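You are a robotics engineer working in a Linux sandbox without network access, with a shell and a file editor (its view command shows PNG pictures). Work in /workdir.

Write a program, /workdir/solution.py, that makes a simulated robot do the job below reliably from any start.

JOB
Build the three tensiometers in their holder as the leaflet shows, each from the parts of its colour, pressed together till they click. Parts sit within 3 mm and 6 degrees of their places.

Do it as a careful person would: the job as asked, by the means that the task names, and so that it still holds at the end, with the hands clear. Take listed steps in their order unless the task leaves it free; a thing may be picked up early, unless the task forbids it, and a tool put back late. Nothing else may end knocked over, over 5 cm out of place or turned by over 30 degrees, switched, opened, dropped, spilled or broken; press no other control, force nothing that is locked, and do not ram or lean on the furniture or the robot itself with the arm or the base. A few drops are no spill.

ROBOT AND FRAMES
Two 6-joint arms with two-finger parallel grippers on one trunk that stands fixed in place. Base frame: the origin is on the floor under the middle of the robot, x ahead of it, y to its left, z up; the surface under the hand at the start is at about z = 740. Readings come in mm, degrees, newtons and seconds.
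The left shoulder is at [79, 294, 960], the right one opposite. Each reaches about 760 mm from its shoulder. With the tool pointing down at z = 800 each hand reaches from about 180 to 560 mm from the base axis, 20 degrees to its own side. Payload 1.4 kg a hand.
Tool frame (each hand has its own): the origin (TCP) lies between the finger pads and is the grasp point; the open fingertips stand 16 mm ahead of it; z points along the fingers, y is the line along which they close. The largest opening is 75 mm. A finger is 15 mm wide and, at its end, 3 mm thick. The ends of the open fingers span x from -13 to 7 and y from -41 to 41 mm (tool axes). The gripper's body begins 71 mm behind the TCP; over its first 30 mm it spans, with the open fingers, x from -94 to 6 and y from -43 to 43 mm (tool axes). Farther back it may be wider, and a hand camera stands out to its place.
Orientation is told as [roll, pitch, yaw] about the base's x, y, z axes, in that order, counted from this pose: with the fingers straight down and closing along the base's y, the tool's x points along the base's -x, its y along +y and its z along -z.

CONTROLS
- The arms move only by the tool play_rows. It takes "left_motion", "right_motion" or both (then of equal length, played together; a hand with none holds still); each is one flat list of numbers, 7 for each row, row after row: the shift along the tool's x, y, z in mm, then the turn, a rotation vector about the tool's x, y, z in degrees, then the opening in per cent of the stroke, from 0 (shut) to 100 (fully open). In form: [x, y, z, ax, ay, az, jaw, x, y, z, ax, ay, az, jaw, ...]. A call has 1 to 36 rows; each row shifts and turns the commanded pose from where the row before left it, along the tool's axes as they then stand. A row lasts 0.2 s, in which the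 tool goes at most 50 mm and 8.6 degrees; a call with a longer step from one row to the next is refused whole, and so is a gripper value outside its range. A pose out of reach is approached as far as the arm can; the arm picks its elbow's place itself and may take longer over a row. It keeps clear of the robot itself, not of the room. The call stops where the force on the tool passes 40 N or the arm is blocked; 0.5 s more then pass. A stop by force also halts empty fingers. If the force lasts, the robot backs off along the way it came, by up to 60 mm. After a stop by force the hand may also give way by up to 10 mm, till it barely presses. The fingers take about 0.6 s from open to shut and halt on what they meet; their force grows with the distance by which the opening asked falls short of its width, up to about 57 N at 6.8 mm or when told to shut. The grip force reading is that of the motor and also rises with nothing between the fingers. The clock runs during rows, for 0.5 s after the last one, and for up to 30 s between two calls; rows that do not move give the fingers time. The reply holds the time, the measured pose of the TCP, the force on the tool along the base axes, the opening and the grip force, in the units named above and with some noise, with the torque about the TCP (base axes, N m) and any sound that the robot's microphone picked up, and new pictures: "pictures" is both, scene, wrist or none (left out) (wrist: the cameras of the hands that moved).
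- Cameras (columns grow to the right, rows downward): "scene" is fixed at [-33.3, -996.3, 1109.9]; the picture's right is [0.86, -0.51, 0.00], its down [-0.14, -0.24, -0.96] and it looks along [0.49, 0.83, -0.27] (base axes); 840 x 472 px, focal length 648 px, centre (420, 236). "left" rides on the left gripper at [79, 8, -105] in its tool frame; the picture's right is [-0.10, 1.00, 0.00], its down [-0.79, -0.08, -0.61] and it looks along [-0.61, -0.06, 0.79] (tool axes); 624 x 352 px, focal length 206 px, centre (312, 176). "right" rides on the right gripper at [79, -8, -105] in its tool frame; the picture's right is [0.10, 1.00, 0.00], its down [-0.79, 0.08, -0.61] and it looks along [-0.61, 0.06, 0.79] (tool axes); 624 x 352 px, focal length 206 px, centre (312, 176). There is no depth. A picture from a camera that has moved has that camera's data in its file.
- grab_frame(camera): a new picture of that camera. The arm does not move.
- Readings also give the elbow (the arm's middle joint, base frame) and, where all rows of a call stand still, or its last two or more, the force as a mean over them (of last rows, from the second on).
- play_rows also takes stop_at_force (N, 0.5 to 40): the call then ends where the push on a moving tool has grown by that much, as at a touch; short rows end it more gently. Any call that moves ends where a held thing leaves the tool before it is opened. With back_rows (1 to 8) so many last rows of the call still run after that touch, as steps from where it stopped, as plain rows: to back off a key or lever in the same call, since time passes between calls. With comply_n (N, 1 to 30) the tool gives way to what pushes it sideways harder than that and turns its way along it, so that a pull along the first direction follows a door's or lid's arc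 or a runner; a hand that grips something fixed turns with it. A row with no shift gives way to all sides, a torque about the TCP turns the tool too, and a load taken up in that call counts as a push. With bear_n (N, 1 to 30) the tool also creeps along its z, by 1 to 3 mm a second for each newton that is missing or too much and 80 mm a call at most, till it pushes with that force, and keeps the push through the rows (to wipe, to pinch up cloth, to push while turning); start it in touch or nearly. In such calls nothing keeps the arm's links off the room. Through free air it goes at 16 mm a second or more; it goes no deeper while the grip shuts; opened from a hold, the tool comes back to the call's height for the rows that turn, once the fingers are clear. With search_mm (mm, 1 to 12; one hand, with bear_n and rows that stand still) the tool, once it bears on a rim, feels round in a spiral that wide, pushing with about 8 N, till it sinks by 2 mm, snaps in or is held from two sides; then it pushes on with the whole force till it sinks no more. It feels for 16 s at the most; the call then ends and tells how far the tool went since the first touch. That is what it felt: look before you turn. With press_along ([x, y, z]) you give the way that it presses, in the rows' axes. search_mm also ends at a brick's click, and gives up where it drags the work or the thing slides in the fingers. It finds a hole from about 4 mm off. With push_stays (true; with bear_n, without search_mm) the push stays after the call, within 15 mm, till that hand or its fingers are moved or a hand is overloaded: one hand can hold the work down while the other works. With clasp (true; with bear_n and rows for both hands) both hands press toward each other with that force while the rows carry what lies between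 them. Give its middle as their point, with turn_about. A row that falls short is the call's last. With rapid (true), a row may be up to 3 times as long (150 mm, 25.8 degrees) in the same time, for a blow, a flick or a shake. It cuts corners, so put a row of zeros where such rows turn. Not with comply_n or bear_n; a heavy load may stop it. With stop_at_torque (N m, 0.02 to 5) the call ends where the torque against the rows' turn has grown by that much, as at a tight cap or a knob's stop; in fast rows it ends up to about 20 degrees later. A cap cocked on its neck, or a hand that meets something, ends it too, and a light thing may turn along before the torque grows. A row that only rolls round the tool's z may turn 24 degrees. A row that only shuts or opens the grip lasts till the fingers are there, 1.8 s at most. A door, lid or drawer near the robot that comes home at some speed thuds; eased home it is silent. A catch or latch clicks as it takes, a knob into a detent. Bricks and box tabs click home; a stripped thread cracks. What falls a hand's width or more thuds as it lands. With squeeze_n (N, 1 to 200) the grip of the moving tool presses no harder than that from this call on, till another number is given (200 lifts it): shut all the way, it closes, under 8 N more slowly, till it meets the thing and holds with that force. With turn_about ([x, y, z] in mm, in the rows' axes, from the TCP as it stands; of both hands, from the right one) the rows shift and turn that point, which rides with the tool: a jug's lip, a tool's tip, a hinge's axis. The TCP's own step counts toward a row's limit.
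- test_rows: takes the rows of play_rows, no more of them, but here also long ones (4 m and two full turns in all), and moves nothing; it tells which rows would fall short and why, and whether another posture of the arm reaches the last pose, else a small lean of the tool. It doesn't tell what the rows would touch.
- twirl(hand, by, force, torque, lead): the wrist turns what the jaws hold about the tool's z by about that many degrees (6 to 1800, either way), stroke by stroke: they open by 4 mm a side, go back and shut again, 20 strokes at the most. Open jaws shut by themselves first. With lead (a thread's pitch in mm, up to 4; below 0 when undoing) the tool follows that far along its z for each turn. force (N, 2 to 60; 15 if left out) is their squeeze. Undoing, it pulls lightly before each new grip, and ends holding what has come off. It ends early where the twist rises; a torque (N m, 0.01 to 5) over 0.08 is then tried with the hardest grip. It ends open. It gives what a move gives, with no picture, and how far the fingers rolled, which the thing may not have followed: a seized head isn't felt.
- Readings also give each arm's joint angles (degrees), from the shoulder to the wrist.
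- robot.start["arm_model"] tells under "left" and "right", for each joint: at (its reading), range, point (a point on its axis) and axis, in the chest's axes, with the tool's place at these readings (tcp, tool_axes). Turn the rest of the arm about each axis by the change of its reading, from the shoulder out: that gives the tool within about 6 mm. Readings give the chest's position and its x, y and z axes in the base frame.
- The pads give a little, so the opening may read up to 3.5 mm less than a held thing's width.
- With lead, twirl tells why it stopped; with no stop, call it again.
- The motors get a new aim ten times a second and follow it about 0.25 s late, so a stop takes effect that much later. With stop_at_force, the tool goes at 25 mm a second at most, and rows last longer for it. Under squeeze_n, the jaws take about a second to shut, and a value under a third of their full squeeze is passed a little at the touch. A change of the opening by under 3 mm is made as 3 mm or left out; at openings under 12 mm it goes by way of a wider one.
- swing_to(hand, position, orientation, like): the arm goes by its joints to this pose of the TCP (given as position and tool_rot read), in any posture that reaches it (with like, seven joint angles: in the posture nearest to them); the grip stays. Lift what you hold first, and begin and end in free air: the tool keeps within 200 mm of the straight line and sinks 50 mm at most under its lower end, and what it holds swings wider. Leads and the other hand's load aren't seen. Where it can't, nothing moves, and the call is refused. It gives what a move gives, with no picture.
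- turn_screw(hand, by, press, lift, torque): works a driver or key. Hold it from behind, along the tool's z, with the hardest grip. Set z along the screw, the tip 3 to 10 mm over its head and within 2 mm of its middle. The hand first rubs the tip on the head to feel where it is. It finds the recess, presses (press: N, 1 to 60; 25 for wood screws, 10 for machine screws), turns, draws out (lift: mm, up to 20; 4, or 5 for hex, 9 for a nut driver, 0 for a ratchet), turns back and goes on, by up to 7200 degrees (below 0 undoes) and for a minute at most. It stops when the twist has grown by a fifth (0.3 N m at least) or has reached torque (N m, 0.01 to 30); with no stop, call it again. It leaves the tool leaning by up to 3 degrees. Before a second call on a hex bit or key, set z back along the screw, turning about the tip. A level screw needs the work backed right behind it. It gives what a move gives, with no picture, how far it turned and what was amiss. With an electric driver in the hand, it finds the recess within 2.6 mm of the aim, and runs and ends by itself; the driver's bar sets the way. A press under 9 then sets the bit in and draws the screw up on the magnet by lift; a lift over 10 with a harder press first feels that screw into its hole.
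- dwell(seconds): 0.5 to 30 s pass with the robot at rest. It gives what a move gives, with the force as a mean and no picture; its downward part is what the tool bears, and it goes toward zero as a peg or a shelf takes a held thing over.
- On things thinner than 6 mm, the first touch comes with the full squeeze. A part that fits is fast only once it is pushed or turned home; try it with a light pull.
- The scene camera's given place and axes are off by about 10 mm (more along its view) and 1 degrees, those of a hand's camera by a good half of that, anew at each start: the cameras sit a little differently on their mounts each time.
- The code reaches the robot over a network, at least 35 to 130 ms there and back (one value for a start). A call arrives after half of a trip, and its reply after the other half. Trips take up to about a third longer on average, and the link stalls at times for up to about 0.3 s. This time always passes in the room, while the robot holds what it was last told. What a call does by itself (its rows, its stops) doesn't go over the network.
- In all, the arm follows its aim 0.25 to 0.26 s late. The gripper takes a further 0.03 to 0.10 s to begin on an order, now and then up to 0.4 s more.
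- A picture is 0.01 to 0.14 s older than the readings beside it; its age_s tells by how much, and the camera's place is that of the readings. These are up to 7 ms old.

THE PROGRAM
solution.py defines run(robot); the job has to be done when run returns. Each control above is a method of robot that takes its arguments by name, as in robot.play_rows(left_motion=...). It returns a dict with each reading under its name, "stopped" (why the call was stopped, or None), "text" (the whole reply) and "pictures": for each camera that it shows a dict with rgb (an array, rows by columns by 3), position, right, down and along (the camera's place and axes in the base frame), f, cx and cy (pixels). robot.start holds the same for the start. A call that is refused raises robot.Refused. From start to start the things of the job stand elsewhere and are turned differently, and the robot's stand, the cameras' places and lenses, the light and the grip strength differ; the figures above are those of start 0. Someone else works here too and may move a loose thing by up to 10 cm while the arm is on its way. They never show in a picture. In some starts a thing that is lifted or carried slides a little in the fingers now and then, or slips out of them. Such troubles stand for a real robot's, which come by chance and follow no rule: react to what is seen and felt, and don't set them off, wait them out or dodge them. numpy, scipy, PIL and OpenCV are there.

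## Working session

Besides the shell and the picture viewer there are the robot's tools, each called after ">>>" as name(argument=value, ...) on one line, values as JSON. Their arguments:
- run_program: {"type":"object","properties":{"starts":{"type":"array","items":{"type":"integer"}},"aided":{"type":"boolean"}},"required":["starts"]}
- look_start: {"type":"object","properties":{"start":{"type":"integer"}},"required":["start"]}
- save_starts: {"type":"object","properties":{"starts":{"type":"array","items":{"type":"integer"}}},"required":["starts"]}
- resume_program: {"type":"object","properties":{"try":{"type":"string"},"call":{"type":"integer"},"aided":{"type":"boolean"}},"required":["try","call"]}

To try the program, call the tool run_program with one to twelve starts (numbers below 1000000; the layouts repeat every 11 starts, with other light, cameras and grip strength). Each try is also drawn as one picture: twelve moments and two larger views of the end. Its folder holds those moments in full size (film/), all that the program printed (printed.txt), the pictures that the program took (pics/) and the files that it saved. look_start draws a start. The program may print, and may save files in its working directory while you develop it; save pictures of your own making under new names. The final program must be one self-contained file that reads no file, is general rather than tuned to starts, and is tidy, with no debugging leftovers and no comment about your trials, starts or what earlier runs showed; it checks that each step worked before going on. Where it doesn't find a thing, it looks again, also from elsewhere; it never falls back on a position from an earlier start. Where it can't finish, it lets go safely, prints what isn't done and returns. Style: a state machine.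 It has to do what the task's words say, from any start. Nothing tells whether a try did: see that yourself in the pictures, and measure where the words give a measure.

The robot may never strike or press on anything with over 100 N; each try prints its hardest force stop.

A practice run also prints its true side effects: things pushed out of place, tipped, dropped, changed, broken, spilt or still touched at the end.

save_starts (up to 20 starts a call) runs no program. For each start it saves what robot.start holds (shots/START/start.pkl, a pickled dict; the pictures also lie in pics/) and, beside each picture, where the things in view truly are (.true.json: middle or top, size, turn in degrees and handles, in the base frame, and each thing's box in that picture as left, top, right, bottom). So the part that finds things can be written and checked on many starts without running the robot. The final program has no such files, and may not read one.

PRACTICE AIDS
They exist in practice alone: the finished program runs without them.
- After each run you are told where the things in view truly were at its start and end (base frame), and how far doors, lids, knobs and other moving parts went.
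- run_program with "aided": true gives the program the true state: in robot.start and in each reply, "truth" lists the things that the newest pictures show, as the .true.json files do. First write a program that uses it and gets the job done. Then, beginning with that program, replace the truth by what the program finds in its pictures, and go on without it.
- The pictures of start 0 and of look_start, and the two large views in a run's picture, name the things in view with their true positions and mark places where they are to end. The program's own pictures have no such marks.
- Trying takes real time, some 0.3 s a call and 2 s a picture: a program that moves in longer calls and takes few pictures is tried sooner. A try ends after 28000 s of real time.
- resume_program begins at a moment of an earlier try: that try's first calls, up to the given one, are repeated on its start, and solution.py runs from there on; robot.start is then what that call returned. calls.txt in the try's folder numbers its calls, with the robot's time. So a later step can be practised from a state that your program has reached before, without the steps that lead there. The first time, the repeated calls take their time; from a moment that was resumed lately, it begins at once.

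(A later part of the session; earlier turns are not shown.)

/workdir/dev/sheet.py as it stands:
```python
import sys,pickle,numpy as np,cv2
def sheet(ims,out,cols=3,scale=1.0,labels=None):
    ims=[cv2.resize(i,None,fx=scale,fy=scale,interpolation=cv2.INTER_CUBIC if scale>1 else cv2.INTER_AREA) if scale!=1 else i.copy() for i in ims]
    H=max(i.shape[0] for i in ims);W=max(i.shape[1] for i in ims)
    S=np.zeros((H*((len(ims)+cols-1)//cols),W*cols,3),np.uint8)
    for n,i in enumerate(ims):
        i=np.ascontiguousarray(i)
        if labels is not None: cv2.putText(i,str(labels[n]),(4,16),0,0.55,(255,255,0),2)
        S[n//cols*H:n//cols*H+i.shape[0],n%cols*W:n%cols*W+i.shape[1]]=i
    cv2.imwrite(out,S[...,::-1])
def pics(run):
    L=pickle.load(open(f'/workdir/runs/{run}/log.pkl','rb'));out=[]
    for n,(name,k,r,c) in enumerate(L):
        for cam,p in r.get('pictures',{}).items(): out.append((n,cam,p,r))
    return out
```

```bash
cd /workdir; cat src/g_plan.py
```

```text
from f_world import *  #DEV


# ---------------------------------------------------------------- planning

Grip = namedtuple("Grip", "arm T width cost")
Hold = namedtuple("Hold", "cost tool opening way_out")
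Transfer = namedtuple("Transfer", "cost part grip pick goal")

LIFT, HOVER, STAND_OFF, PRESS_PLANNED = 45.0, 24.0, 65.0, 28.0
JOINT_LEVERS = np.array([8.0, 8.0, 6.0, 4.0, 3.0, 1.5])


def grips_for(part, arms):
    """The ways of holding a part, each as the part's pose in the tool's frame."""
    heights = {"cup": {52: 0, 57: 0.2, 22: 0.5}, "collar": {5.7: 0}, "tube": {8: 0, 39: 0.3}, "gauge": {25.5: 0, 20.5: 1},
               "shaft": {8: 1, part.length - 14: 1, **{h: 0.2 * k for k, h in enumerate(np.arange(part.length - 26, 35, -24))}}
               }[part.kind]
    pads = {(0, 0, 3): 0, (0, 0, 7.5): 0.3, (0, 0, 10.5): 0.7, (0, 0, 12.5): 2}
    if part.kind == "collar":
        pads = {(0.5, 0, 12.3): 0.3, (2.2, 0, 13.2): 0, (3.5, 0, 13.6): 0.4}
    elif part.kind != "gauge":
        heights[part.length - 1.5] = 3
    grips = []
    for arm, pad in itertools.product(arms, pads):
        for height, lean in itertools.product(heights, np.arange(-180, 180, 7.5)):
            radius = next(radius for _, high, radius, _ in part.sections if height < high)
            T = pose(pad, about(1, 180 + lean)) @ pose(-height * UP)
            grips.append(Grip(arm, T, 2 * radius, pads[pad] + heights[height] + 0.4 * ramp(abs(lean), 35, 10)))
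        if part.length < FULL_OPEN - 4 and part.kind != "collar":
            grips += [Grip(arm, pose(np.add(pad, (x, 0, 0)), about(0, side)) @ pose(-part.middle), part.length,
                           2 + pads[pad] + abs(x) / 3) for side in (90, -90) for x in (0, -3.5, 3.5)]
    return grips


class Space:
    """What one arm has to keep clear of."""

    NEAR, TOUCH, MARGIN = 7.0, 0.3, 24.0

    def __init__(self, world, arm, without=(), extra=(), other_parked=True):
        self.arm, other = arm, world.drive.other(arm)
        other_arm = [Cylinder(pose(c), -r, r, r) for c, r in zip(*other.bulk(other.park if other_parked else other.q))]
        own_base = [Cylinder(pose(arm.model.root), -110, 35, 62)]
        things = [thing for thing in (*world.things, *extra) if thing not in without]
        self.groups = [[box] for box in world.room()] + [other_arm, own_base] + [thing.solids() for thing in things]
        self.bounds = [(np.min([s.T[:3, 3] - s.extent for s in solids], 0), np.max([s.T[:3, 3] + s.extent for s in solids], 0))
                       for solids in self.groups]

    def gaps(self, q, opening, load, far):
        """The distance from the arm to each obstacle, up to far, for each row of joint angles."""
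        centres, radii = self.arm.spheres(q, opening, load)
        owners, radii = np.repeat(np.arange(len(centres)), len(radii)), np.tile(radii, len(centres))
        gaps, centres = np.full((len(self.groups), len(centres)), float(far)), centres.reshape(-1, 3)
        bottoms = centres[:, 2] - radii - far
        for gap, solids, (low, high) in zip(gaps, self.groups, self.bounds):
            near = np.flatnonzero(bottoms < high[2])
            for k in (1, 0):
                near = near[np.abs(centres[near, k] - (low[k] + high[k]) / 2) - radii[near] < (high[k] - low[k]) / 2 + far]
            if len(near):
                distances = np.min([solid.distance(centres[near]) for solid in solids], 0)
                np.minimum.at(gap, owners[near], distances - radii[near])
        return gaps.T

    def toll(self, tools, opening, wanted=NEAR, slack=0.0):
        """What it costs to pass along each row of tool poses; infinite where that can't be done."""
        q = self.arm.solve(tools)
        cost, ok = np.full(len(q), np.inf), joint_room(q).min(1) > 1
        if ok.any():
            gaps = self.gaps(q[ok].reshape(-1, 6), opening, None, wanted).reshape(ok.sum(), q.shape[1], -1).min(1)
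            tight = (1 - gaps / wanted) ** 2
            cost[ok] = np.where(gaps.min(1) > self.TOUCH - slack, 0.4 * tight[:, 0] + 3 * tight[:, 1:].sum(1), np.inf)
        return cost

    def route(self, goal):
        """A free path to the goal, as joint angles for each row: the nearer to a thing, the slower. None if there is none."""
        arm = self.arm
        opening = arm.opening if arm.load else max(arm.opening, arm.jaw)
        corners = self.corners(goal, opening)
        if corners is None:
            return None
        q = np.vstack([np.linspace(a, b, 2 + int(norm((b - a) * JOINT_LEVERS) / 4)) for a, b in zip(corners, corners[1:])])
        gaps = minimum_filter1d(self.gaps(q, opening, arm.load, 70).min(1), 21)[1:]
        steps = difference(links(q[1:])[3], links(q[:-1])[3])
        shifts, turns = norm(steps[:, :3]), norm(steps[:, 3:])
        rows = np.cumsum(np.maximum((shifts + 2 * turns) / np.clip(0.55 * gaps, 10, 36), turns / 5.5))
        return np.vstack([q[1:][np.diff(np.floor(rows), prepend=0) > 0], goal])

    def corners(self, goal, opening):
        """The corners of a free path in joint space, from a lazily checked roadmap; None if there is none."""
        arm, ends = self.arm, np.array([self.arm.q, goal])
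        slack = 0.8 * self.gaps(ends, opening, arm.load, self.MARGIN) - 0.5

        def free(q):
            away = norm((q[:, None] - ends) * JOINT_LEVERS)[..., None]
            needed = np.minimum((slack + 0.12 * away).min(1), 0.8 * self.MARGIN)
            return (self.gaps(q, opening, arm.load, self.MARGIN) >= needed).all(1)

        def passable(a, b):
            return free(np.linspace(a, b, 3 + int(norm((b - a) * JOINT_LEVERS) / 10))).all()

        if passable(*ends):
            return ends
        random = np.random.default_rng(0)
        raised = arm.solve(shifted(arm.model.tool(ends)[:, None], grid([0, -60], [0], [30, 70, 130]))).reshape(-1, 6)
        blend = ends[0] + random.random((160, 1)) * (ends[1] - ends[0])
        folded = blend + random.random((160, 1)) * (np.c_[blend[:, 0], np.tile([-15, 95, 60, 0, 0], (160, 1))] - blend)
        nodes = np.vstack([raised, folded + random.normal(size=(160, 6)) * [8, 8, 8, 12, 8, 10]])
        nodes = nodes[joint_room(nodes) > 2]
        nodes = np.vstack([ends, nodes[free(nodes)]])
        lengths, checked = norm((nodes[:, None] - nodes) * JOINT_LEVERS) + 20, set()
        for _ in range(1500):
            total, previous = dijkstra(lengths, indices=1, return_predecessors=True)
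            if np.isinf(total[0]):
                break
            path = [0]
            while path[-1] != 1:
                path.append(previous[path[-1]])
            for a, b in zip(path, path[1:]):
                if (a, b) not in checked and not passable(nodes[a], nodes[b]):
                    lengths[a, b] = lengths[b, a] = np.inf
                    break
                checked.add((a, b))
            else:
                return nodes[path]
        return None


def posture_cost(q):
    return np.where(joint_room(q) > 2, 4 * ramp(joint_room(q), 14, 2) ** 2 + (q[..., 4] / 65) ** 2 + (q[..., 5] / 120) ** 2,
                    np.inf)


def sight_cost(cameras, point):
    """It is bad if a point is out of the picture, or level with the camera, where its distance doesn't show."""
    _, down, ahead = carry(inverse(cameras), [point])[:, 0].T
    return 5 * ramp(np.abs(down / ahead), 0.7, 0.9) + 1.5 * ramp(np.abs(unit(point - cameras[:, :3, 3])[:, 2]), 0.35, 0.15)


class Site:
    """A part at one place, with the ways in which a hand can get at it there."""

    SPINS = pose(np.zeros(3), about(2, np.arange(0.0, 360.0, 10.0)))

    def __init__(self, world, part, grips, without, extra=(), rise=LIFT, seat=False):
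        self.world, self.part, self.grips = world, part, grips
        self.without, self.extra, self.rise, self.seat = without, extra, rise, seat
        self.tools = along(part.T[:3, 3], part.axis) @ self.SPINS @ inverse(np.array([g.T for g in grips]))[:, None]
        self.rough = np.full(self.tools.shape[:2], np.inf)
        usable = (np.abs(self.tools[..., 2, 1]) < 0.55) & (self.tools[..., 2, 2] < 0.45)
        for arm in {grip.arm for grip in grips}:
            own = usable & np.array([grip.arm is arm for grip in grips])[:, None]
            T, hand = self.tools[own], arm.hand_spheres(30.0)
            q = arm.solve(T)
            cost = np.maximum(posture_cost(q), posture_cost(arm.solve(shifted(T, rise * UP)))) + 4 * np.abs(T[:, 2, 1])
            cost[(T[:, 2, :3] @ hand[:, :3].T - hand[:, 3]).min(1) + T[:, 2, 3] < TABLE] = np.inf
            for tried in (tool for hand, tool in world.tried if hand is arm):
                cost += 2.5 * (norm(T[:, :3, 3] - tried[:3, 3]) < 15) * ((T[:, :3, :3] * tried[:3, :3]).sum((1, 2)) > 2.85)
            if seat:
                cost += 12 * (T[:, 2, 0] > -0.1) + sight_cost(T @ arm.model.mount(), part.point(-10))
            if seat and part.kind in PUSH_FITS:
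                lead = arm.pressing(q, PRESS_PLANNED)
                cost = np.where(joint_room(lead) > 0, cost + np.abs(lead - q)[:, 3:].sum(1) / 12, np.inf)
            self.rough[own] = cost
        self.least, self.holds, self.spaces = self.rough.min(1), {}, {}

    def with_grips(self, grips):
        """The same site for a part as it sits in the hand; on the bench it may be let go of a little higher."""
        for higher in (0, 2, 5, 9)[:1 if self.seat else 4]:
            site = Site(self.world, self.part.at(shifted(self.part.T, higher * UP)), grips, self.without, self.extra,
                        self.rise, self.seat)
            if site.hold(0):
                break
        return site

    def hold(self, k):
        """The best way to be at the part with one of the grips, or None."""
        if k not in self.holds:
            self.holds[k] = min(self.options(k), key=lambda hold: hold.cost, default=None)
        return self.holds[k]

    def options(self, k):
        arm, _, width, _ = self.grips[k]
        if arm not in self.spaces:
            self.spaces[arm] = [Space(self.world, arm, self.without, [*self.extra, *own]) for own in ([], [self.part])]
        around, with_part = self.spaces[arm]
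        spins = np.flatnonzero(np.isfinite(self.rough[k]))
        best = np.inf
        for margin, aside in ((14, 0), (7, 0), (7, 1.7), (7, -1.7)):
            tools, opening = self.tools[k, spins] @ pose([0, aside, 0]), min(width + margin, FULL_OPEN)
            costs = self.rough[k, spins] + with_part.toll(tools[:, None], opening)
            for cost, tool, rough in sorted(zip(costs, tools, self.rough[k, spins]), key=lambda row: row[0]):
                if cost >= best:
                    break
                rising = around.toll(shifted(tool, np.linspace(0, self.rise, 6)[1:, None] * UP)[None], width)[0]
                if np.isfinite(rising):
                    back = -tool[:3, 2]
                    ways = STAND_OFF * unit([back, back + UP, UP, back * [1, 1, 0] + 0.2 * UP])
                    paths = shifted(tool, ways[:, None] * np.array([0, 0.12, 0.26, 0.42, 0.6, 0.8, 1])[:, None])
                    tolls = with_part.toll(paths, opening) + 0.5 * with_part.toll(paths[:, -1:], opening, Space.MARGIN)
                    total = rough + tolls.min() + 0.5 * rising
                    if total < best:
                        best = total
                        yield Hold(total, tool, opening, ways[tolls.argmin()])
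            if best < self.least[k] + 1:
                break

    def cheapest(self):
        """What the easiest hold on the part costs."""
        bounds, best = self.least + [grip.cost for grip in self.grips], np.inf
        for k in np.argsort(bounds):
            if bounds[k] >= best - 1:
                return best
            if self.hold(k):
                best = min(best, self.hold(k).cost + self.grips[k].cost)
        return best


def least_cost(source, goal):
    return source.least + goal.least + [grip.cost for grip in source.grips]


def transfer(source, goal, limit=np.inf):
    """The cheapest way to take a part from one site to another in one grip, or None."""
    bounds, best = least_cost(source, goal), None
    for k in np.argsort(bounds):
        if bounds[k] >= limit - 0.3:
            break
        if source.hold(k) and goal.hold(k):
            cost = source.hold(k).cost + goal.hold(k).cost + source.grips[k].cost
            if cost < limit:
                limit, best = cost, Transfer(cost, source.part, source.grips[k], source.hold(k), goal)
    return best


class Planner:
    """Chooses how to take each part to its place, and where to look from."""

    GOOD_ENOUGH = 13.0

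    def __init__(self, world):
        self.world, self.arms, self.judged = world, world.drive.arms, []

    def short_of_seat(self, kind, colour):
        """A collar is let go of where the hand's body nears the top of the shaft; it slides the rest of the way."""
        return max(1.0, self.world.entry(kind, colour) - 80) if kind == "collar" else 0.0

    def seat(self, part, colour, grips):
        """The site of a part's place on its stack."""
        T, entry = self.world.place_of(part.kind, colour, upright=True), self.world.entry(part.kind, colour)
        short = self.short_of_seat(part.kind, colour)
        return Site(self.world, part.at(shifted(T, short * UP)), grips, [part], rise=entry - short + HOVER, seat=True)

    def free_spots(self, part):
        """A few places on the bare bench with room all round, in easy reach."""
        x0, _, y0, y1 = self.world.bench
        spots = grid(np.arange(x0 + 65, 600, 15), np.arange(y0 + 100, y1 - 150, 15), [TABLE + 0.8])
        room = np.min([solid.distance(spots + 8 * UP) for thing in self.world.things if thing is not part
                       for solid in thing.solids()], 0) - part.length / 2
        awkward = np.min([np.abs(norm((spots - arm.model.root)[:, :2]) - 370) for arm in self.arms], 0)
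        room[(np.abs(spots - self.world.holder.centre)[:, 1] < 270) & (spots[:, 0] > self.world.holder.centre[0] - 100)] = 0
        worth = np.where(room > 18, np.minimum(room, 65) - 0.25 * awkward - 0.03 * norm(spots - part.centre), -np.inf)
        chosen = []
        while len(chosen) < 4 and np.isfinite(worth.max()):
            chosen.append(spots[worth.argmax()])
            worth[norm(spots - chosen[-1]) < 130] = -np.inf
        return chosen

    def rests(self, part, grips):
        """Sites on the bench at which a part can be set down."""
        return [Site(self.world, part.resting(spot, tilt, yaw), grips, [part])
                for spot in self.free_spots(part) for tilt in RESTING_TILTS[part.kind][:1 if part.kind == "collar" else 3]
                for yaw in (np.arange(0, 360, 30) if tilt else [0])]

    def fetch(self, parts, colour):
        """The next transfer toward seating one of these parts, and whether it ends on the stack."""
        grips = grips_for(parts[0], self.arms)
        sources = [Site(self.world, part, grips, [part]) for part in parts]
        seat = self.seat(parts[0], colour, grips)
        direct = min(filter(None, (transfer(source, seat) for source in sources)), key=lambda t: t.cost, default=None)
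        if direct and direct.cost < self.GOOD_ENOUGH:
            return direct, True
        for source in sources:
            detour = self.regrasp(source, seat, direct.cost - 3 if direct else np.inf)
            if detour:
                return detour, False
        return (direct, True) if direct else (self.clear_round(parts[0]), False)

    def take_hold(self, part):
        """A hold on a part that stands on its stack, for pressing it there."""
        site = Site(self.world, part, grips_for(part, self.arms), [part], rise=8.0, seat=True)
        return transfer(site, site)

    def rescue(self, steps):
        """A transfer that brings a part forward which the stacks, as they will be at its turn, would shut in."""
        world = self.world
        for part in [p for p in world.parts if norm(p.centre - world.holder.centre) < 330 and p not in self.judged]:
            turns = [k for k, step in enumerate(steps) if part.serves(*step)]
            grips, later = grips_for(part, self.arms), world.finished(steps[:max(turns, default=0)])
            now, then = (Site(world, part, grips, world.parts, extra).cheapest() for extra in ((), later))
            if then > now + 2.5:
                move = self.set_aside(Site(world, part, grips, [part]), self.rests(part, grips)) or self.clear_round(part)
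                if move:
                    return move
            self.judged.append(part)
        return None

    def nearest_rest(self, part, grips):
        """The easiest place on the bench for a part that is in the hand."""
        rests = [rest for rest in (site.with_grips(grips) for site in self.rests(part, grips)) if rest.hold(0)]
        return min(rests, key=lambda rest: rest.hold(0).cost + norm(rest.part.centre - part.centre) / 200, default=None)

    def regrasp(self, source, seat, limit):
        """A transfer to a place on the bench from which the part can be seated, or at least is nearer to upright."""
        part, best = source.part, None
        if np.isinf(source.cheapest()):
            return None
        rests = self.rests(part, source.grips)
        bounds = [max(least_cost(source, rest).min(), least_cost(rest, seat).min()) for rest in rests]
        for bound, rest in sorted(zip(bounds, rests), key=lambda row: row[0])[:25]:
            onward = bound < limit - 1 and transfer(rest, seat, limit)
            first = onward and transfer(source, rest, limit)
            if first:
                best, limit = first, max(first.cost, onward.cost)
        if np.isinf(limit):
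            return self.set_aside(source, [rest for rest in rests if rest.part.tilt < part.tilt + 5])
        return best

    @staticmethod
    def set_aside(source, rests):
        best = None
        for rest in sorted(rests, key=lambda rest: least_cost(source, rest).min())[:12]:
            best = transfer(source, rest, best.cost if best else np.inf) or best
        return best

    def clear_round(self, part):
        """A transfer that takes a loose neighbour out of the way."""
        for other in sorted(self.world.parts, key=lambda other: norm(other.centre - part.centre))[1:]:
            if norm(other.centre - part.centre) < 110:
                source = Site(self.world, other, grips_for(other, self.arms), [other])
                rests = [rest for rest in self.rests(other, source.grips) if norm(rest.part.centre - part.centre) > 130]
                move = self.set_aside(source, rests)
                if move:
                    return move
        return None

    def vantage(self, point, used, arms=None):
        """An arm and joint angles from which its camera sees a point, from a direction unlike the used ones."""
        best = (-np.inf, None, None)
        for arm in arms or self.arms:
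            yaws, tilts, reach = grid(np.arange(-75, 76, 25), np.arange(-20, 81, 20), [110, 170]).T
            tools = tool_pose(np.tile(point, (len(yaws), 1)), yaws + bearing(point - arm.model.root), tilts)
            tools = tools @ pose(-np.c_[np.full(len(reach), 50), 0 * reach, reach])
            costs = posture_cost(arm.solve(tools)) + 3 * Space(self.world, arm).toll(tools[:, None], FULL_OPEN, 35.0)
            for tool, cost in zip(tools[costs < 5], costs[costs < 5]):
                eye = (tool @ arm.model.mount())[:3, 3]
                hidden = cast_all(self.world.fixtures, eye, (point - eye)[None])[0][0] < 0.9
                worth = min([angle(eye - point, other - point) for other in used] + [45]) / 10 - cost - 5 * hidden
                worth -= norm((arm.solve(tool) - arm.q) * JOINT_LEVERS) / 600
                if worth > best[0]:
                    best = (worth, arm, arm.solve(tool))
        return best[1:]
```

```bash
cd /workdir; cat src/f_world.py src/d_arm.py
```

```text
from e_finding import *  #DEV


# ---------------------------------------------------------------- what is known of the bench

BENCH = np.array([-270.0, 430.0, -650.0, 650.0])
PAD = np.array([0.0, 0.0, 7.0])
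GOOD_FIT, FAIR_FIT, POOR_FIT, CLEARLY_BETTER = 0.62, 0.5, 0.45, 0.12
PLATFORM = Box(np.eye(4), (-300, -432, 760), (170, 432, 857))


class World:
    """The fixtures, the loose parts and the stacks in the holder, kept up to date by each look."""

    def __init__(self, drive):
        self.drive = drive
        self.estimator = Estimator(arm.model for arm in drive.arms)
        self.holder = self.bench = None
        self.fixtures, self.parts, self.stacks = [], [], {}
        self.missing = [Part(kind, BLACK if kind == "collar" else colour) for kind in STEPS for colour in COLOURS]
        self.edge_counts, self.tried = {}, []

    @property
    def things(self):
        return self.fixtures + self.parts + list(self.stacks.values())

    def room(self):
        """The bench, the walls at its back and left end, and the robot's stand."""
        if self.bench is None:
            return [Box(np.eye(4), (0, -2000, 0), (2000, 2000, TABLE + 170)), PLATFORM]
        x0, x1, y0, y1 = self.bench
        return [Box(np.eye(4), (x0 - 10, y0 - 10, 0), (x1, y1, TABLE)), PLATFORM,
                Box(np.eye(4), (-500, y1, 0), (x1, y1 + 500, 2000)), Box(np.eye(4), (x1, y0, 0), (x1 + 500, y1, 2000))]

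    def snap(self, arm):
        other = self.drive.other(arm)
        view = View(self.drive.picture(arm), arm.model, arm.opening, other.bulk(other.q), arm.light)
        arm.light = view.light
        return view

    def calibrate(self, views):
        """Works out the arms' errors from pictures of the fingers and of the holder; tells whether it was seen."""
        for model in (arm.model for arm in self.drive.arms):
            own = [view for view in views if view.rig is model]
            P = np.diag(model.SPREAD ** 2)
            model.values[model.MOUNT], P[model.MOUNT, model.MOUNT] = fit_mount(model, own[:3])
            self.estimator.put(model, P)
            for view in own:
                view.place()
                view.mask()
        sightings = list(filter(None, map(sight_holder, views)))
        if len({s.view.rig for s in sightings}) < 2:
            return False
        x, y, _ = np.median([s.body.T[:3, 3] for s in sightings], 0)
        self.holder = Holder(pose([x, y, TABLE], about(2, np.median([bearing(s.body.T[:3, 0]) for s in sightings]))))
        self.add(self.holder, spread([40.0, 40.0, 0.05], [0.02, 0.02, 8.0]))
        for sighting in sightings:
            sighting.body = self.holder
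        self.estimator.update([s.view for s in sightings], (40, 20, 10, 5, 3), commit=False,
                              matches=[[s] for s in sightings])
        self.estimator.update(views, (6, 4, 3, 2), commit=False)
        self.bench = BENCH + np.repeat(self.holder.centre[:2], 2)
        return True

    def map(self, views):
        """Finds the leaflet, the racks and the parts, and fits everything to the pictures together."""
        self.repaint(views)
        leaflet = find_leaflet(views, self.bench, self.things)
        if leaflet:
            self.fixtures.append(leaflet)
        self.repaint(views)
        for rack in find_racks(views, self.bench, self.things):
            self.add(rack, LEVEL)
        self.estimator.update(views, (4, 3, 2), self.things, commit=False)
        self.discover(views)
        self.estimator.update(views, (3, 2, 2), self.things)
        self.discover(views)

    def repaint(self, views):
        for view in views:
            view.paint(self.things, afresh=True)

    def add(self, thing, covariance):
        (self.parts if isinstance(thing, Part) else self.fixtures).append(thing)
        self.estimator.put(thing, covariance)

    def remove(self, part):
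        self.estimator.drop(part)
        self.parts = [other for other in self.parts if other is not part]

    def lose(self, part):
        """Gives up a part's place; the search for it begins where it was."""
        self.remove(part)
        self.missing.insert(0, part)

    def spot(self, views):
        """The missing parts that some pictures seem to show."""
        self.repaint(views)
        return find_parts(views, self.bench, self.missing, self.things) if views else []

    def discover(self, views):
        for part in self.spot(views):
            self.missing.remove(next(p for p in self.missing if (p.kind, p.colour) == (part.kind, part.colour)))
            self.add(part, settle(part, self.things))

    def look(self, arm, target=None, unsure=()):
        """Takes a picture and adjusts the estimates to it; parts that have gone from their places are given up."""
        view = self.snap(arm)
        if arm.load:
            self.measure_load(arm, view)
        held = [arm.held()] if arm.load else list(unsure)
        for part in [p for p in self.parts if self.paint_share(p, view, held) < 0.2]:
            self.lose(part)
        self.estimator.loosen(arm.model, np.diag((0.03 * arm.model.SPREAD) ** 2))
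        if target in self.parts:
            self.estimator.loosen(target, spread([0.7, 0.7, 0.15], [0.3, 0.3, 1.5]))
        elif target in self.stacks.values():
            target.T = nudged(target.T, 0.5 * difference(self.holder.seat(target.colour), target.T), target.T[:3, 3])
            self.estimator.put(target, self.wobble(target))
        self.edge_counts = self.estimator.update([view], (5, 3, 2, 2), self.things + held)
        arm.play = view.play
        if arm.load:
            view.hide(arm.held().outline(), 3)
        self.trace(view, arm, target)  #DEV
        return view

    def paint_share(self, part, view, held):
        """The share of a part's visible paint that has its colour in the picture; 1 where too little shows."""
        drawn = view.render(part)
        if not drawn:
            return 1.0
        (x0, y0, _, _), depth, surface = drawn
        uv = np.argwhere(surface == part.colour)[:, ::-1] + [x0, y0]
        blocked = cast_all(view.in_front(part, self.things + held), view.eye, view.rays(uv))[0]
        x, y = uv[view.shows(uv) & (blocked > depth[surface == part.colour])].T
        return view.maps[part.colour][y, x].mean() if len(x) > max(120, 0.4 * len(uv)) else 1.0

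    def agreement(self, thing):
        """The share of a thing's edges that the last look found where they should be."""
        agreeing, expected = self.edge_counts.get(thing, (0, 0))
        return agreeing / (expected + 5)

    def measure_load(self, arm, view):
        """Fits the held part to the picture: about as it was taken up, else as it may have slid or swung since."""
        tool = view.T @ inverse(arm.model.mount())
        sight_line = along(np.zeros(3), -arm.model.mount()[:3, 3] * [1, 0, 1])[:3, :3]

        def fit(T, shift, depth, turn, reaches):
            part = arm.held(tool @ T)
            J = np.eye(6)
            J[:3, 3:] = np.radians(np.cross(np.eye(3), part.centre - carry(tool, PAD))).T
            covariance = spread([shift, 0.4, depth], 0, tool[:3, :3] @ sight_line) + spread(0, [0.8, turn, 0.8], tool[:3, :3])
            agreeing, expected, _ = fit_body(part, [view], J @ covariance @ J.T, reaches, list(self.stacks.values()))
            return agreeing / (expected + 15), inverse(tool) @ part.T

        def pixels(T):
            return view.project(carry(tool @ T, arm.load.skin()))[0]

        arm.load_agreement, arm.load.T = fit(arm.taken, 2.0, 0.7 if arm.load.kind == "collar" else 1.2, 2.0, (4, 3, 2, 2))
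        if arm.load_agreement < GOOD_FIT:
            starts = np.vstack([grid([-5, 0, 5], [-6, 0, 6], [0]), grid([0], [0, 8], [-12, 12])])
            if arm.load_agreement < POOR_FIT:
                starts = np.vstack([starts, grid([-11, 0, 11], [-6, 3, 12], [0]), grid([0], [0], np.arange(-75, 76, 15))])
            fits = [fit(nudged(arm.taken, np.r_[x, 0, z, 0, turn, 0], PAD), 4.0, 4.0, 5.0, (7, 5, 3, 2, 2)) for x, z, turn in starts]
            share, T = max(fits, key=lambda found: found[0] - 0.004 * norm(difference(found[1], arm.taken)))
            if share > max(arm.load_agreement + CLEARLY_BETTER, FAIR_FIT) \
                    and np.median(np.abs(pixels(T) - pixels(arm.load.T))[:, 1]) > 1.5:
                arm.load_agreement, arm.load.T, arm.taken = share, T, T

    @staticmethod
    def wobble(stack):
        """How far from upright a stack may stand in its hole, or seem to from some posture of an arm."""
        J = np.eye(6)
        J[:3, 3:] = np.radians(np.cross(np.eye(3), stack.middle)).T
        return J @ spread([0.6, 0.6, 1.0], [0.9, 0.9, 0.01]) @ J.T

    def place_of(self, kind, colour, upright=False):
        """Where a part belongs: on its stack as that stands, or as it should stand."""
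        base = self.stacks[colour].T if colour in self.stacks and not upright else self.holder.seat(colour)
        return base @ pose(seat_height(kind, colour) * UP)

    def entry(self, kind, colour):
        """How far above its place a part first meets the holder or the stack."""
        return Holder.TOP - Holder.FLOOR if kind == "cup" else self.stacks[colour].length - seat_height(kind, colour)

    def perch(self, part, colour):
        """How far a loose part is above its place if it sits on the axis of that stack; else None."""
        off = carry(inverse(self.place_of(part.kind, colour)), part.centre) - part.middle
        return float(off[2]) if norm(off[:2]) < 9 and off[2] > -8 else None

    def find_on_stack(self, part, colour, views):
        """A part as the pictures show it on its stack, home or not; None if they don't show it there."""
        seat, heights = self.place_of(part.kind, colour), np.arange(0, self.entry(part.kind, colour) + 3, 4)
        self.repaint(views)
        tellings = [view.telling(part.colour) for view in views]
        scores = np.array([support(part.at(seat @ pose(h * UP)), views, tellings) for h in heights])
        shares = scores[:, 0] / (scores[:, 1] + 30)
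        height = heights[shares.argmax()]
        seen = part.at(seat @ pose(height * UP))
        covariance = spread([1.5, 1.5, 4], 1.5) if height < 10 else spread(3.0, 10.0)
        agreeing, expected, _ = fit_body(seen, views, covariance, (9, 6, 4, 3, 2, 2), self.things)
        print(f"   check {agreeing}/{expected} share {shares.max():.2f} at {height}", carry(inverse(seat), seen.point(0)).round(1), round(seen.tilt, 1))  #DEV
        return seen if agreeing > 0.4 * expected + 3 and shares.max() > 0.2 and self.perch(seen, colour) is not None else None

    def stack(self, top, colour):
        return Part("stack", colour, self.holder.seat(colour), stack_profile(top, colour))

    def finished(self, steps):
        """The stacks as they will stand after these further steps."""
        return [self.stack(top, colour) for colour, top in {colour: kind for kind, colour in steps}.items()]

    def build(self, top, colour):
        """Records which part is now the topmost of a stack."""
        self.estimator.drop(self.stacks.get(colour))
        self.stacks[colour] = self.stack(top, colour)
        self.estimator.put(self.stacks[colour], self.wobble(self.stacks[colour]))
from c_vision import *  #DEV


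# ---------------------------------------------------------------- the arms

FULL_OPEN, PAD_GIVE = 75.0, 0.8
PRESS_STEP, MOST_FORCE, MOST_SLANT, MOST_LAG = 4.0, 33.0, 0.55, 109.0
STIFFNESS = np.radians([400.0, 400.0, 400.0, 13.0, 13.0, 13.0])


class Setback(Exception):
    """A step did not go as planned."""


def finger_spheres():
    """Spheres (x, y, z, radius) that cover a shut finger, with a margin that grows from its tip."""
    rows = []
    for z, far, thickness, radius in ((15, -6.4, 3, 2), (9, -12, 4.2, 2.2), (1, -19, 5.8, 2.5), (-10, -28, 7.4, 3),
                                      (-22, -38, 12, 4), (-33, -53, 16.5, 5), (-47, -92, 22, 6), (-58, -92, 26, 7)):
        inset = radius / 2
        for x in np.linspace(far + inset, 7 - inset, int((7 - far) / (3.2 * radius)) + 2):
            rows += [(x, y, z, radius) for y in (inset, thickness - inset)]
    return np.array(rows, float)


def palm_spheres(mount):
    """Spheres that cover the gripper's body and its camera."""
    camera = carry(mount, np.vstack([grid([-8, 8], [-8, 8], [-25, -9]), [0, 0, -17]]))
    rows = [(*p, 8.0) for p in camera] + [(x, camera[-1, 1], -124, 10) for x in np.arange(-5, 80, 12)]
    rows += [(*p, 19) for p in grid([-82, -56, -30, -4], [-32, 0, 32], [-78])]
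    rows += [(-82, y, -104, 20) for y in (-15, 15)] + [(-44, 0, z, 36) for z in (-105, -130, -155, -178)]
    return np.array(rows, float)


FINGER_SPHERES = finger_spheres()


class Arm:
    """One arm: its readings, its calibration and the space that it takes up."""

    def __init__(self, hand):
        self.hand, self.side, self.model = hand, SIDE[hand], ArmModel(hand)
        self.palm = palm_spheres(self.model.given_mount)
        self.park = np.array([12 * self.side - 12, -5, 100, 78, 0, 0])
        self.jaw, self.play, self.light = FULL_OPEN, np.zeros(6), None
        self.load = self.taken = self.load_agreement = None
        self.read = self.q = self.opening = self.force = None

    def note(self, reply):
        R = Rotation.from_euler("xyz", reply[self.hand + "_tool_rot"], degrees=True).as_matrix()
        self.read = pose(reply[self.hand + "_position"], R @ DOWN)
        self.q = self.model.from_read(self.read)
        self.opening = float(reply[self.hand + "_width"])
        self.force = np.array(reply.get(self.hand + "_mean force") or reply[self.hand + "_contact_force"], float)

    @property
    def tool(self):
        return self.model.tool(self.q + self.play)

    def solve(self, T):
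        return self.model.solve(T) - self.play

    def held(self, T=None):
        """The part in the fingers, at its place in the room; a rubber collar is squeezed oval."""
        squash = np.clip((self.opening + PAD_GIVE) / (2 * self.load.radius), 0.7, 1) if self.load.kind == "collar" else 1
        return Shape(self.load.kind, self.load.colour, self.tool @ self.load.T if T is None else T, squash=squash)

    def hand_spheres(self, opening, load=None):
        fingers = [(FINGER_SPHERES + [0, opening / 2, 0, 0]) * [1, side, 1, 1] for side in (1, -1)]
        skin = carry(load.T, load.skin()) if load else np.zeros((0, 3))
        return np.vstack([*fingers, self.palm, np.c_[skin, np.full(len(skin), 0.5)]])

    def link_spheres(self, q):
        """Centres and radii of spheres over the links, for each row of joint angles; and the tool's poses."""
        shoulder, elbow, wrist, tool = self.model.frames(np.atleast_2d(q))
        a, b, c = shoulder[:, None, :3, 3], elbow[:, None, :3, 3], wrist[:, None, :3, 3]
        t = np.linspace(0, 1, 6)[:, None]
        motors = carry(wrist, [(0, 0, -38), (0, 0, -74), (52, 0, -74), (76, 0, -74)])
        centres = np.concatenate([a + t * (b - a), b + t[1:] * (c - b), motors], 1)
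        return centres, np.r_[[62.0] * 6, 66, 62, 58, 54, 52, 46, 44, 38, 40], tool

    def spheres(self, q, opening, load=None):
        centres, radii, tool = self.link_spheres(q)
        hand = self.hand_spheres(opening, load)
        return np.concatenate([carry(tool, hand[:, :3]), centres[:, 3:]], 1), np.r_[hand[:, 3], radii[3:]]

    def bulk(self, q):
        """A few large spheres that cover the whole arm."""
        centres, radii, tool = self.link_spheres(q)
        hand = np.array([(-44, 0, -130, 52), (-70, 0, -70, 72), (-15, 0, -62, 72), (-10, 0, -10, 54),
                         (30, 0, -124, 26), (82, 0, -118, 32)], float)
        return np.vstack([centres[0], carry(tool[0], hand[:, :3])]), np.r_[radii, hand[:, 3]]

    @staticmethod
    def pressing(q, force, slant=0.0):
        """The joint angles to ask for so that the soft arm, held at q, presses down; an outward slant spares the wrist."""
        wrist, tool = (T[..., :3, 3] for T in links(q)[2:])
        levers = (links(q[..., None, :] + 1e-3 * np.eye(6))[3][..., :3, 3] - tool[..., None, :]) / 1e-3
        push = force * (slant * unit((tool - wrist) * [1, 1, 0]) - UP)
        return q + np.degrees((levers * push[..., None, :]).sum(-1)) / 1000 / STIFFNESS


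class Drive:
    """Turns joint paths into rows and keeps both arms' readings up to date."""

    STEP, TURN, MOST_ROWS = 42.0, 7.5, 36

    def __init__(self, robot):
        self.robot = robot
        self.arms = [Arm(hand) for hand in SIDE]
        self.clicked = False
        self.note(robot.start)

    def other(self, arm):
        return self.arms[arm is self.arms[0]]

    def note(self, reply):
        self.clicked |= "snap" in str(reply.get("heard"))
        for arm in self.arms:
            arm.note(reply)

    def rows(self, arm, path, start):
        rows = []
        for goal in arm.model.as_read(np.reshape(path, (-1, 6))) if len(path) else ():
            for T in between(start, goal, self.STEP, self.TURN):
                step, start = inverse(start) @ T, T
                rows.append([*step[:3, 3], *rotvec(step[:3, :3])])
        return rows

    def play(self, arm, path=(), still=0, start=None, **options):
        """Follows a path of joint angles from the present pose, or from a commanded one; gives the last reply."""
        rows = self.rows(arm, path, arm.read if start is None else start) + [[0.0] * 6] * still
        motion = np.c_[rows, np.full(len(rows), 100 * arm.jaw / FULL_OPEN)]
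        for first in range(0, len(motion), self.MOST_ROWS):
            chunk = {arm.hand + "_motion": motion[first:first + self.MOST_ROWS].ravel().tolist()}
            reply = self.robot.play_rows(**chunk, **options)
            self.note(reply)
            if reply["stopped"]:
                break
        return reply

    def travel(self, arm, path):
        """Follows a long path, after which nothing is known of the play in the joints."""
        arm.play = np.zeros(6)
        return self.play(arm, path, still=1)

    def slide(self, arm, goal, step=12.0):
        """Takes the tool straight toward a pose, as far as the arm reaches."""
        path = arm.solve(between(arm.tool, goal, step, 3.0))
        return self.play(arm, path[:np.cumprod(joint_room(path) >= -2).sum()], still=1)

    def grip(self, arm, opening, squeeze=200.0):
        arm.jaw = float(np.clip(opening, 0.0, FULL_OPEN))
        return self.play(arm, still=2, squeeze_n=squeeze)

    def picture(self, arm):
        return self.play(arm, still=2, pictures="wrist")["pictures"][arm.hand]


class Pusher:
    """Moves a held part along its seat's axis while the soft arm presses down with a chosen force."""

    def __init__(self, drive, arm, seated):
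        self.drive, self.arm, self.seated = drive, arm, seated
        self.axis = (seated @ arm.load.T)[:3, 2]
        self.commanded, self.level, self.force, self.slant = arm.read, self.height, 0.0, 0.0

    @property
    def height(self):
        """How far the part is above its seat."""
        end = self.arm.load.point(0)
        return float((carry(self.arm.tool, end) - carry(self.seated, end)) @ self.axis)

    def go(self, level, force=0.0, slant=0.0):
        n = int(max(1, abs(level - self.level) / 4, abs(force - self.force) / 4))
        levels, forces, slants = np.linspace((self.level, self.force, self.slant), (level, force, slant), n + 1)[1:].T[..., None]
        path = self.arm.pressing(self.arm.solve(shifted(self.seated, levels * self.axis)), forces, slants)
        if np.isnan(path).any():
            raise Setback(f"the {self.arm.hand} arm can't reach that far")
        reply = self.drive.play(self.arm, path, still=1, start=self.commanded)
        self.commanded, self.level, self.force, self.slant = self.arm.model.as_read(path[-1]), level, force, slant
        if reply["stopped"]:
            self.commanded, self.level, self.force = self.arm.read, self.height, 0.0
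        print(f"      push {level:.1f} {force:.0f}N h {self.height:.1f}", difference(self.arm.tool, shifted(self.seated, self.height * self.axis)), self.arm.force.round(), reply.get("heard") or "", reply["stopped"] or "", f"s{slant:.2f}" if slant else "")  #DEV
        return reply

    def harder(self):
        """Presses one step harder, as straight as can be without the arm counting as blocked; tells whether more is to be had."""
        arm, force = self.arm, self.force + PRESS_STEP
        slants = np.arange(self.slant, np.clip(-0.8 * self.seated[2, 2], 0.1, MOST_SLANT), 0.02)
        leads = arm.pressing(arm.solve(self.seated)[None], force, slants[:, None])
        slants = slants[norm(arm.model.as_read(leads)[:, :3, 3] - arm.read[:3, 3]) < MOST_LAG]
        return len(slants) > 0 and not self.go(0.0, force, slants[0])["stopped"] and norm(arm.force) < MOST_FORCE
```

```bash
cd /workdir; cat dev/dbg.py; cat dev/lib.py; cat dev/rep.sh; ls runs/036_start49 | head -80
```

```text
"""development hooks: logs, annotated pictures, checkpoints"""
import pickle,time,os,sys,types,traceback,numpy as np,cv2
np.set_printoptions(precision=1,suppress=True,linewidth=200)
def wrap(G):
    M=types.ModuleType('sol'); M.__dict__.update(G); sys.modules['sol']=M
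    for k,v in G.items():
        if isinstance(v,type) and v.__module__==G.get('__name__') or k in('Grip','Hold','Transfer'): v.__module__='sol'
    Job,World,Drive,Sighting,carry,norm=(G[k] for k in 'Job World Drive Sighting carry norm'.split())
    S=dict(calls=0,look=0,t0=time.time(),truth=None,clock=0)
    class R:
        def __init__(s,r): s.r=r; s.start=r.start; s.Refused=r.Refused
        def play_rows(s,**k):
            r=s.r.play_rows(**k); S['calls']+=1; S['clock']=r['clock']
            if r.get('truth'): S['truth']=r['truth']
            h='left' if 'left_motion' in k else 'right'
            with open('log.txt','a') as f: print(S['calls'],'%.1f'%r['clock'],h,len(k[h+'_motion'])//7,r[h+'_position'],r[h+'_tool_rot'],'w',r[h+'_width'],'g',r[h+'_grasp_force'],'F',r[h+'_contact_force'],r.get('heard') or '',r['stopped'] or '',file=f)
            if r.get('heard') and 'snap' not in str(r['heard']): print('   HEARD',r['heard'])
            return r
    def lean(T):
        a=T[:3,2]; return 'end' if abs(a[1])>.9 else '%d'%round(np.degrees(np.arctan2(-a[0],-a[2])))
    def jtrace(job,state):
        n=state.__name__; x=''
        if n=='approach':
            m=job.move; h=-(m.grip.T[:3,3]-[0,0,7])@m.grip.T[:3,2]
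            x='%s at %s t%.0f %s lean %s h%.0f cost %.1f open %.0f -> %s'%(m.part,m.part.centre.round(),m.part.tilt,m.grip.arm.hand,lean(m.grip.T),h,m.cost,m.pick.opening,'STACK' if job.to_stack else '%s t%.0f'%(m.goal.part.centre.round(),m.goal.part.tilt))
        if n=='search': x=[str(p) for p in job.world.missing]
        if n=='carry': x='w %.1f'%job.arm.opening
        print('[%d %.0fs r%.0f] %s'%(S['calls'],S['clock'],time.time()-S['t0'],n),x,flush=True)
        if n in('choose','inspect'):
            r,v=job.robot,job.views; job.robot=job.drive.robot=None; job.views=[]; m=job.move; job.move=None
            pickle.dump((job,n,S['calls'],S['look']),open('ck_%04d.pkl'%S['calls'],'wb')); job.robot=job.drive.robot=r; job.views=v; job.move=m
    def wtrace(w,view,arm,target):
        S['look']+=1; k=2
        im=cv2.resize(view.rgb.astype(np.uint8),None,fx=k,fy=k,interpolation=cv2.INTER_CUBIC)
        bodies=w.things+([arm.held()] if arm.load else [])
        hid=view.hidden.copy(); view.mask()
        for b in bodies:
            s=Sighting.of(view,b,bodies,2)
            if s is None: continue
            for u,e in zip(view.project(carry(b.T,s.points))[0],s.errors()):
                x,y=np.rint((u+.5)*k-.5).astype(int); im[y:y+2,x:x+2]=(255,0,255) if abs(e)<1 else (255,255,0)
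        view.hidden=hid
        cv2.imwrite('L%03d.jpg'%S['look'],im[::-1,::-1,::-1],[1,88])
        x='   look %d'%S['look']
        if target is not None: x+=' target %s'%(w.edge_counts.get(target),)+' c %s'%target.centre+' t%.1f'%target.tilt
        if arm.load:
            d=G['difference'](arm.load.T,arm.taken); x+=' load %.2f d %s lean %s'%(arm.load_agreement,d[[0,1,2,4]],lean(arm.load.T))
        print(x,flush=True)
    slide=Drive.slide
    def slide2(d,arm,goal,*a,**k):
        e0=G['difference'](goal,arm.tool); r=slide(d,arm,goal,*a,**k)
        if os.path.exists('/tmp/verbose'): print('      slide',e0,'left',G['difference'](goal,arm.tool),'F',arm.force)
        if S['calls']>int(open('/tmp/stop').read()): raise SystemError('stop')
        return r
    Drive.slide=slide2
    ml=World.measure_load
    def ml2(w,arm,view):
        rec=dict(rgb=view.rgb.astype(np.uint8),f=view.f,c=view.c,given=view.given,hand=arm.hand,values=arm.model.values.copy(),opening=arm.opening,other=view.other_arm,light=view.light,
                 taken=arm.taken.copy(),kind=arm.load.kind,colour=arm.load.colour,stacks=[(s.colour,s.T,s.sections) for s in w.stacks.values()],first=arm.load.__dict__.setdefault('first',arm.taken.copy()),n=S['look']+1)
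        ml(w,arm,view); rec['result']=arm.load.T.copy(); pickle.dump(rec,open('load_%03d.pkl'%rec['n'],'wb'))
    World.measure_load=ml2
    Job.trace=jtrace; World.trace=wtrace
    def run(robot):
        job=Job(R(robot)); first=None; out=sys.stdout
        if not os.path.exists('/tmp/exp.py'): sys.stdout=open('dev.txt','w',buffering=1)
        if robot.start['clock']>1:
            old,n,S['calls'],S['look']=pickle.load(open(open('/tmp/resume').read().strip(),'rb'))
            for p in old.world.things+old.world.missing:
                if isinstance(p,G['Part']) and not hasattr(p,'scale'): p.scale=np.ones(3)
            for k,v in old.__dict__.items():
                if k!='robot' and not (k=='searches' and isinstance(v,int)): job.__dict__[k]=v
            job.world.__dict__.setdefault('tried',[])
            job.drive.robot=job.robot; job.drive.note(robot.start)
            job.survey=getattr(job,n)
        try:
            if os.path.exists('/tmp/exp.py'): exec(open('/tmp/exp.py').read(),dict(G,job=job,S=S))
            else: job.run()
        except Exception: traceback.print_exc(file=sys.stdout)
        print('END real %.0f calls %d'%(time.time()-S['t0'],S['calls']))
        if sys.stdout is not out:
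            sys.stdout.close(); sys.stdout=out
            print(''.join([l[:110].rstrip()+'\n' for l in open('dev.txt') if not l.startswith((' ','[','mount')) or 'HEARD' in l][-8:]))
    return run
import sys,pickle,json,glob,os
sys.path.insert(0,'/workdir/dev')
G={'__name__':'solution'}
exec(open('/workdir/solution.py').read(),G)
globals().update({k:v for k,v in G.items() if k!='__name__'})
from sheet import sheet
def picture(path):
    p=json.load(open(path[:-4]+'.json')); p['rgb']=cv2.imread(path)[...,::-1]; return p
import re
def ck(run,n):
    fs=sorted(glob.glob(f'/workdir/runs/{run}/ck_*.pkl')); f=[x for x in fs if int(x[-8:-4])<=n][-1]
    return pickle.load(open(f,'rb'))[0]
def logpose(run,n):
    l=open(f'/workdir/runs/{run}/log.txt').read().split('\n')[n-1]; v=[json.loads(x) for x in re.findall(r'\[[^\]]*\]',l)]
    h=l.split()[2]; return h,{h+'_position':v[0],h+'_tool_rot':v[1],h+'_width':float(l.split(' w ')[1].split()[0]),h+'_contact_force':v[2]}
def at(job,run,n):
    h,r=logpose(run,n); arm=[a for a in job.drive.arms if a.hand==h][0]; arm.note(r); return arm
#!/bin/bash
# compact report of a run
grep -v -E '^      push|^   look|^   check|^mount' $(ls $1/dev.txt $1/printed.txt 2>/dev/null | head -1) | python3 -c "
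import sys,re
out=''
for l in sys.stdin:
    l=l.rstrip(); m=re.match(r'\[(\d+) (\d+)s r(\d+)\] (\w+) ?(.*)',l)
    if not m: out+='\n  !! '+l[:170]+'\n'; continue
    n=m[4]
    if n=='approach': out+='\n[%s r%s] %s:'%(m[1],m[3],re.sub(r'\s+',' ',m[5]).replace('.]',']').replace('. ',' '))
    elif n in('choose','grasp'): pass
    elif n=='carry': out+=' '+m[5].replace(' ','')
    else: out+=' '+n+(m[5] if n=='search' else '')
print(re.sub(r'\n+','\n',out).replace(' line_up enter press plumb leave',' OK').replace(' line_up enter leave',' OK').replace(' line_up thread leave',' OK'))
"
L001.jpg
L002.jpg
L003.jpg
L004.jpg
L005.jpg
L006.jpg
L007.jpg
L008.jpg
L009.jpg
L010.jpg
L011.jpg
L012.jpg
L013.jpg
L014.jpg
L015.jpg
L016.jpg
L017.jpg
L018.jpg
L019.jpg
L020.jpg
L021.jpg
L022.jpg
L023.jpg
L024.jpg
L025.jpg
L026.jpg
L027.jpg
L028.jpg
L029.jpg
L030.jpg
L031.jpg
L032.jpg
L033.jpg
L034.jpg
L035.jpg
L036.jpg
L037.jpg
L038.jpg
L039.jpg
L040.jpg
L041.jpg
L042.jpg
L043.jpg
L044.jpg
L045.jpg
L046.jpg
L047.jpg
L048.jpg
L049.jpg
L050.jpg
L051.jpg
L052.jpg
L053.jpg
L054.jpg
L055.jpg
L056.jpg
L057.jpg
L058.jpg
L059.jpg
L060.jpg
L061.jpg
L062.jpg
L063.jpg
L064.jpg
L065.jpg
L066.jpg
L067.jpg
L068.jpg
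L069.jpg
L070.jpg
L071.jpg
L072.jpg
L073.jpg
L074.jpg
L075.jpg
L076.jpg
L077.jpg
L078.jpg
L079.jpg
L080.jpg
```

```bash
cd /workdir; sed -n 1,200p runs/036_start49/dev.txt | cut -c1-220 | grep -v "push" | sed -n 1,110p
```

```text
[0 0s r0] survey 
mount 0.9649122807017544 [-1.5  1.3  2.5  0.1 -0.1 -0.3]
mount 0.9122807017543859 [-1.3 -1.5  9.2 -0.  -0.1 -0.1]
[32 94s r177] choose 
[32 94s r185] approach green cup at [564. 133. 778.] t0 left lean 45 h49 cost 0.3 open 38 -> STACK
   look 1 target [64 68] c [563.9 132.8 777.7] t0.1
   look 2 target [48 77] c [564.  132.7 777.5] t0.2
[39 138s r204] grasp 
   look 3 load 0.64 d [ 0.1 -0.6  0.2 -0.2] lean 45
[42 142s r209] carry w 22.6
[43 146s r213] line_up 
   look 4 load 0.70 d [ 0.  -0.4  0.4 -0.4] lean 45
   look 5 load 0.74 d [ 0.4 -0.3  0.2  0.3] lean 45
[51 155s r224] enter 
[62 166s r235] leave 
   look 6
   check 57/63 share 0.79 at 0.0 [ 0.1  0.7 -0.4] 0.7
[65 172s r240] choose 
[65 172s r240] approach orange cup at [472.  81. 778.] t0 right lean 45 h49 cost 0.3 open 38 -> STACK
   look 7 target [61 65] c [472.   81.1 777.8] t0.2
   look 8 target [57 79] c [472.1  81.4 777.6] t0.1
[72 191s r250] grasp 
   look 9 load 0.53 d [ 1.   0.4  0.2 -0.7] lean 44
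[75 195s r255] carry w 22.6
[76 202s r262] line_up 
   look 10 load 0.56 d [ 2.   0.1 -0.7  0.7] lean 46
   look 11 load 0.69 d [ 1.9 -0.  -0.5  0.6] lean 45
[83 210s r272] enter 
[90 218s r281] leave 
   look 12
   check 61/65 share 0.80 at 0.0 [-0.2 -0.4 -1. ] 1.5
[93 222s r284] choose 
[93 222s r284] approach blue cup at [349. 308. 778.] t0 left lean 60 h50 cost 0.8 open 38 -> STACK
   look 13 target [92 94] c [349.1 307.4 777.8] t0.1
   look 14 target [69 79] c [349.  307.4 778. ] t0.2
[101 238s r295] grasp 
   look 15 load 0.57 d [ 0.4  0.  -0.3  0.8] lean 61
[104 243s r303] carry w 22.6
[106 254s r317] line_up 
   look 16 load 0.63 d [ 0.5  0.  -0.4  0.9] lean 61
   look 17 load 0.48 d [ 0.4  0.1 -0.2  0.8] lean 61
[112 262s r328] enter 
[124 274s r343] leave 
   look 18
   check 55/63 share 0.69 at 0.0 [ 0.4 -0.9 -1.2] 0.3
[127 279s r347] choose 
[127 279s r348] approach green shaft at [457. 374. 751.] t93 left lean 82 h44 cost 5.7 open 34 -> STACK
   look 19 target [76 81] c [457.1 374.7 750.9] t93.4
   look 20 target [ 89 104] c [457.3 375.4 750.9] t93.5
[134 300s r361] grasp 
   look 21 load 0.75 d [-0.1  0.6  0.3  0.3] lean 83
[137 304s r365] carry w 18.7
[139 318s r379] line_up 
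   look 22 target [23 42] c [515.1 -11.9 789. ] t0.9 load 0.80 d [-0.2  0.3  0.8 -0.1] lean 82
   look 23 target [58 64] c [515.8 -11.9 788.9] t1.3 load 0.78 d [-0.5  0.3  1.  -0.2] lean 82
[144 324s r386] enter 
[146 326s r389] press 
[152 333s r396] plumb 
[155 341s r405] leave 
   look 24 target None c [514.8 -12.3 789.6] t0.7
   check 78/89 share 0.87 at 0.0 [-0.   0.1  1.2] 0.6
[158 345s r408] choose 
[158 345s r408] search ['blue shaft']
   look 25
   look 26
   look 27
   look 28
   look 29
[172 402s r457] choose 
[172 402s r458] approach green shaft at [515. -13. 854.] t0 left lean 30 h41 cost 1.9 open 34 -> STACK
   look 30 target [70 77] c [515.1 -12.6 853.6] t0.4
   look 31 target [67 93] c [515.  -12.3 853.5] t0.6
[179 421s r470] grasp 
[180 422s r471] press 
[188 432s r481] plumb 
[191 440s r489] leave 
   look 32 target [31 33] c [514.4 -12.3 789.4] t0.4
   check 72/79 share 0.70 at 0.0 [-0.1  0.1 -0.3] 1.3
[194 444s r493] choose 
[194 444s r494] approach orange shaft at [503. 208. 806.] t0 left lean 45 h81 cost 2.2 open 34 -> STACK
   look 33 target [ 94 103] c [503.5 207.7 806.4] t0.2
   look 34 target [ 99 117] c [503.5 207.5 806.3] t0.1
[201 458s r503] grasp 
   look 35 load 0.85 d [ 4.2 -0.9 -2.5  2.7] lean 48
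[204 462s r508] carry w 18.7
[205 468s r514] line_up 
   look 36 target [5 7] c [ 514.4 -107.6  789. ] t0.4 load 0.85 d [ 4.2 -0.7 -2.8  2.9] lean 48
   look 37 target [38 40] c [ 514.6 -107.5  789. ] t0.1 load 0.82 d [ 4.2 -0.6 -2.7  2.9] lean 48
[210 474s r523] enter 
[214 479s r528] press 
[226 493s r545] plumb 
[229 501s r553] leave 
   look 38 target [17 17] c [ 514.7 -107.6  789.6] t0.2
   check 81/95 share 0.71 at 0.0 [ 0.8 -0.6 -0.6] 0.3
[232 506s r557] choose 
[232 506s r558] abandon 
[232 506s r558] choose 
[232 506s r558] approach drip collar at [ 311. -114.  745.] t0 right lean 38 h13 cost 0.8 open 56 -> STACK
   look 39 target [91 94] c [ 311.1 -113.9  745.2] t0.1
   look 40 target [68 71] c [ 311.3 -114.   745.1] t0.2
[240 524s r570] grasp 
   look 41 load 0.76 d [1.5 0.2 0.5 0.3] lean 38
[243 530s r576] carry w 39.8
[244 536s r581] line_up 
   look 42 target [102 113] c [514.2 -11.8 818.8] t0.5 load 0.76 d [1.4 0.3 0.7 0.5] lean 38
   look 43 target [121 139] c [514.5 -11.8 818.5] t1.0 load 0.76 d [1.4 0.4 0.7 0.3] lean 38
[250 543s r589] thread 
[254 553s r599] leave 
   look 44 target [85 97] c [514.7 -11.7 819. ] t0.8
   check 67/69 share 0.77 at 0.0 [ 1.1  0.4 -2.4] 0.2
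```

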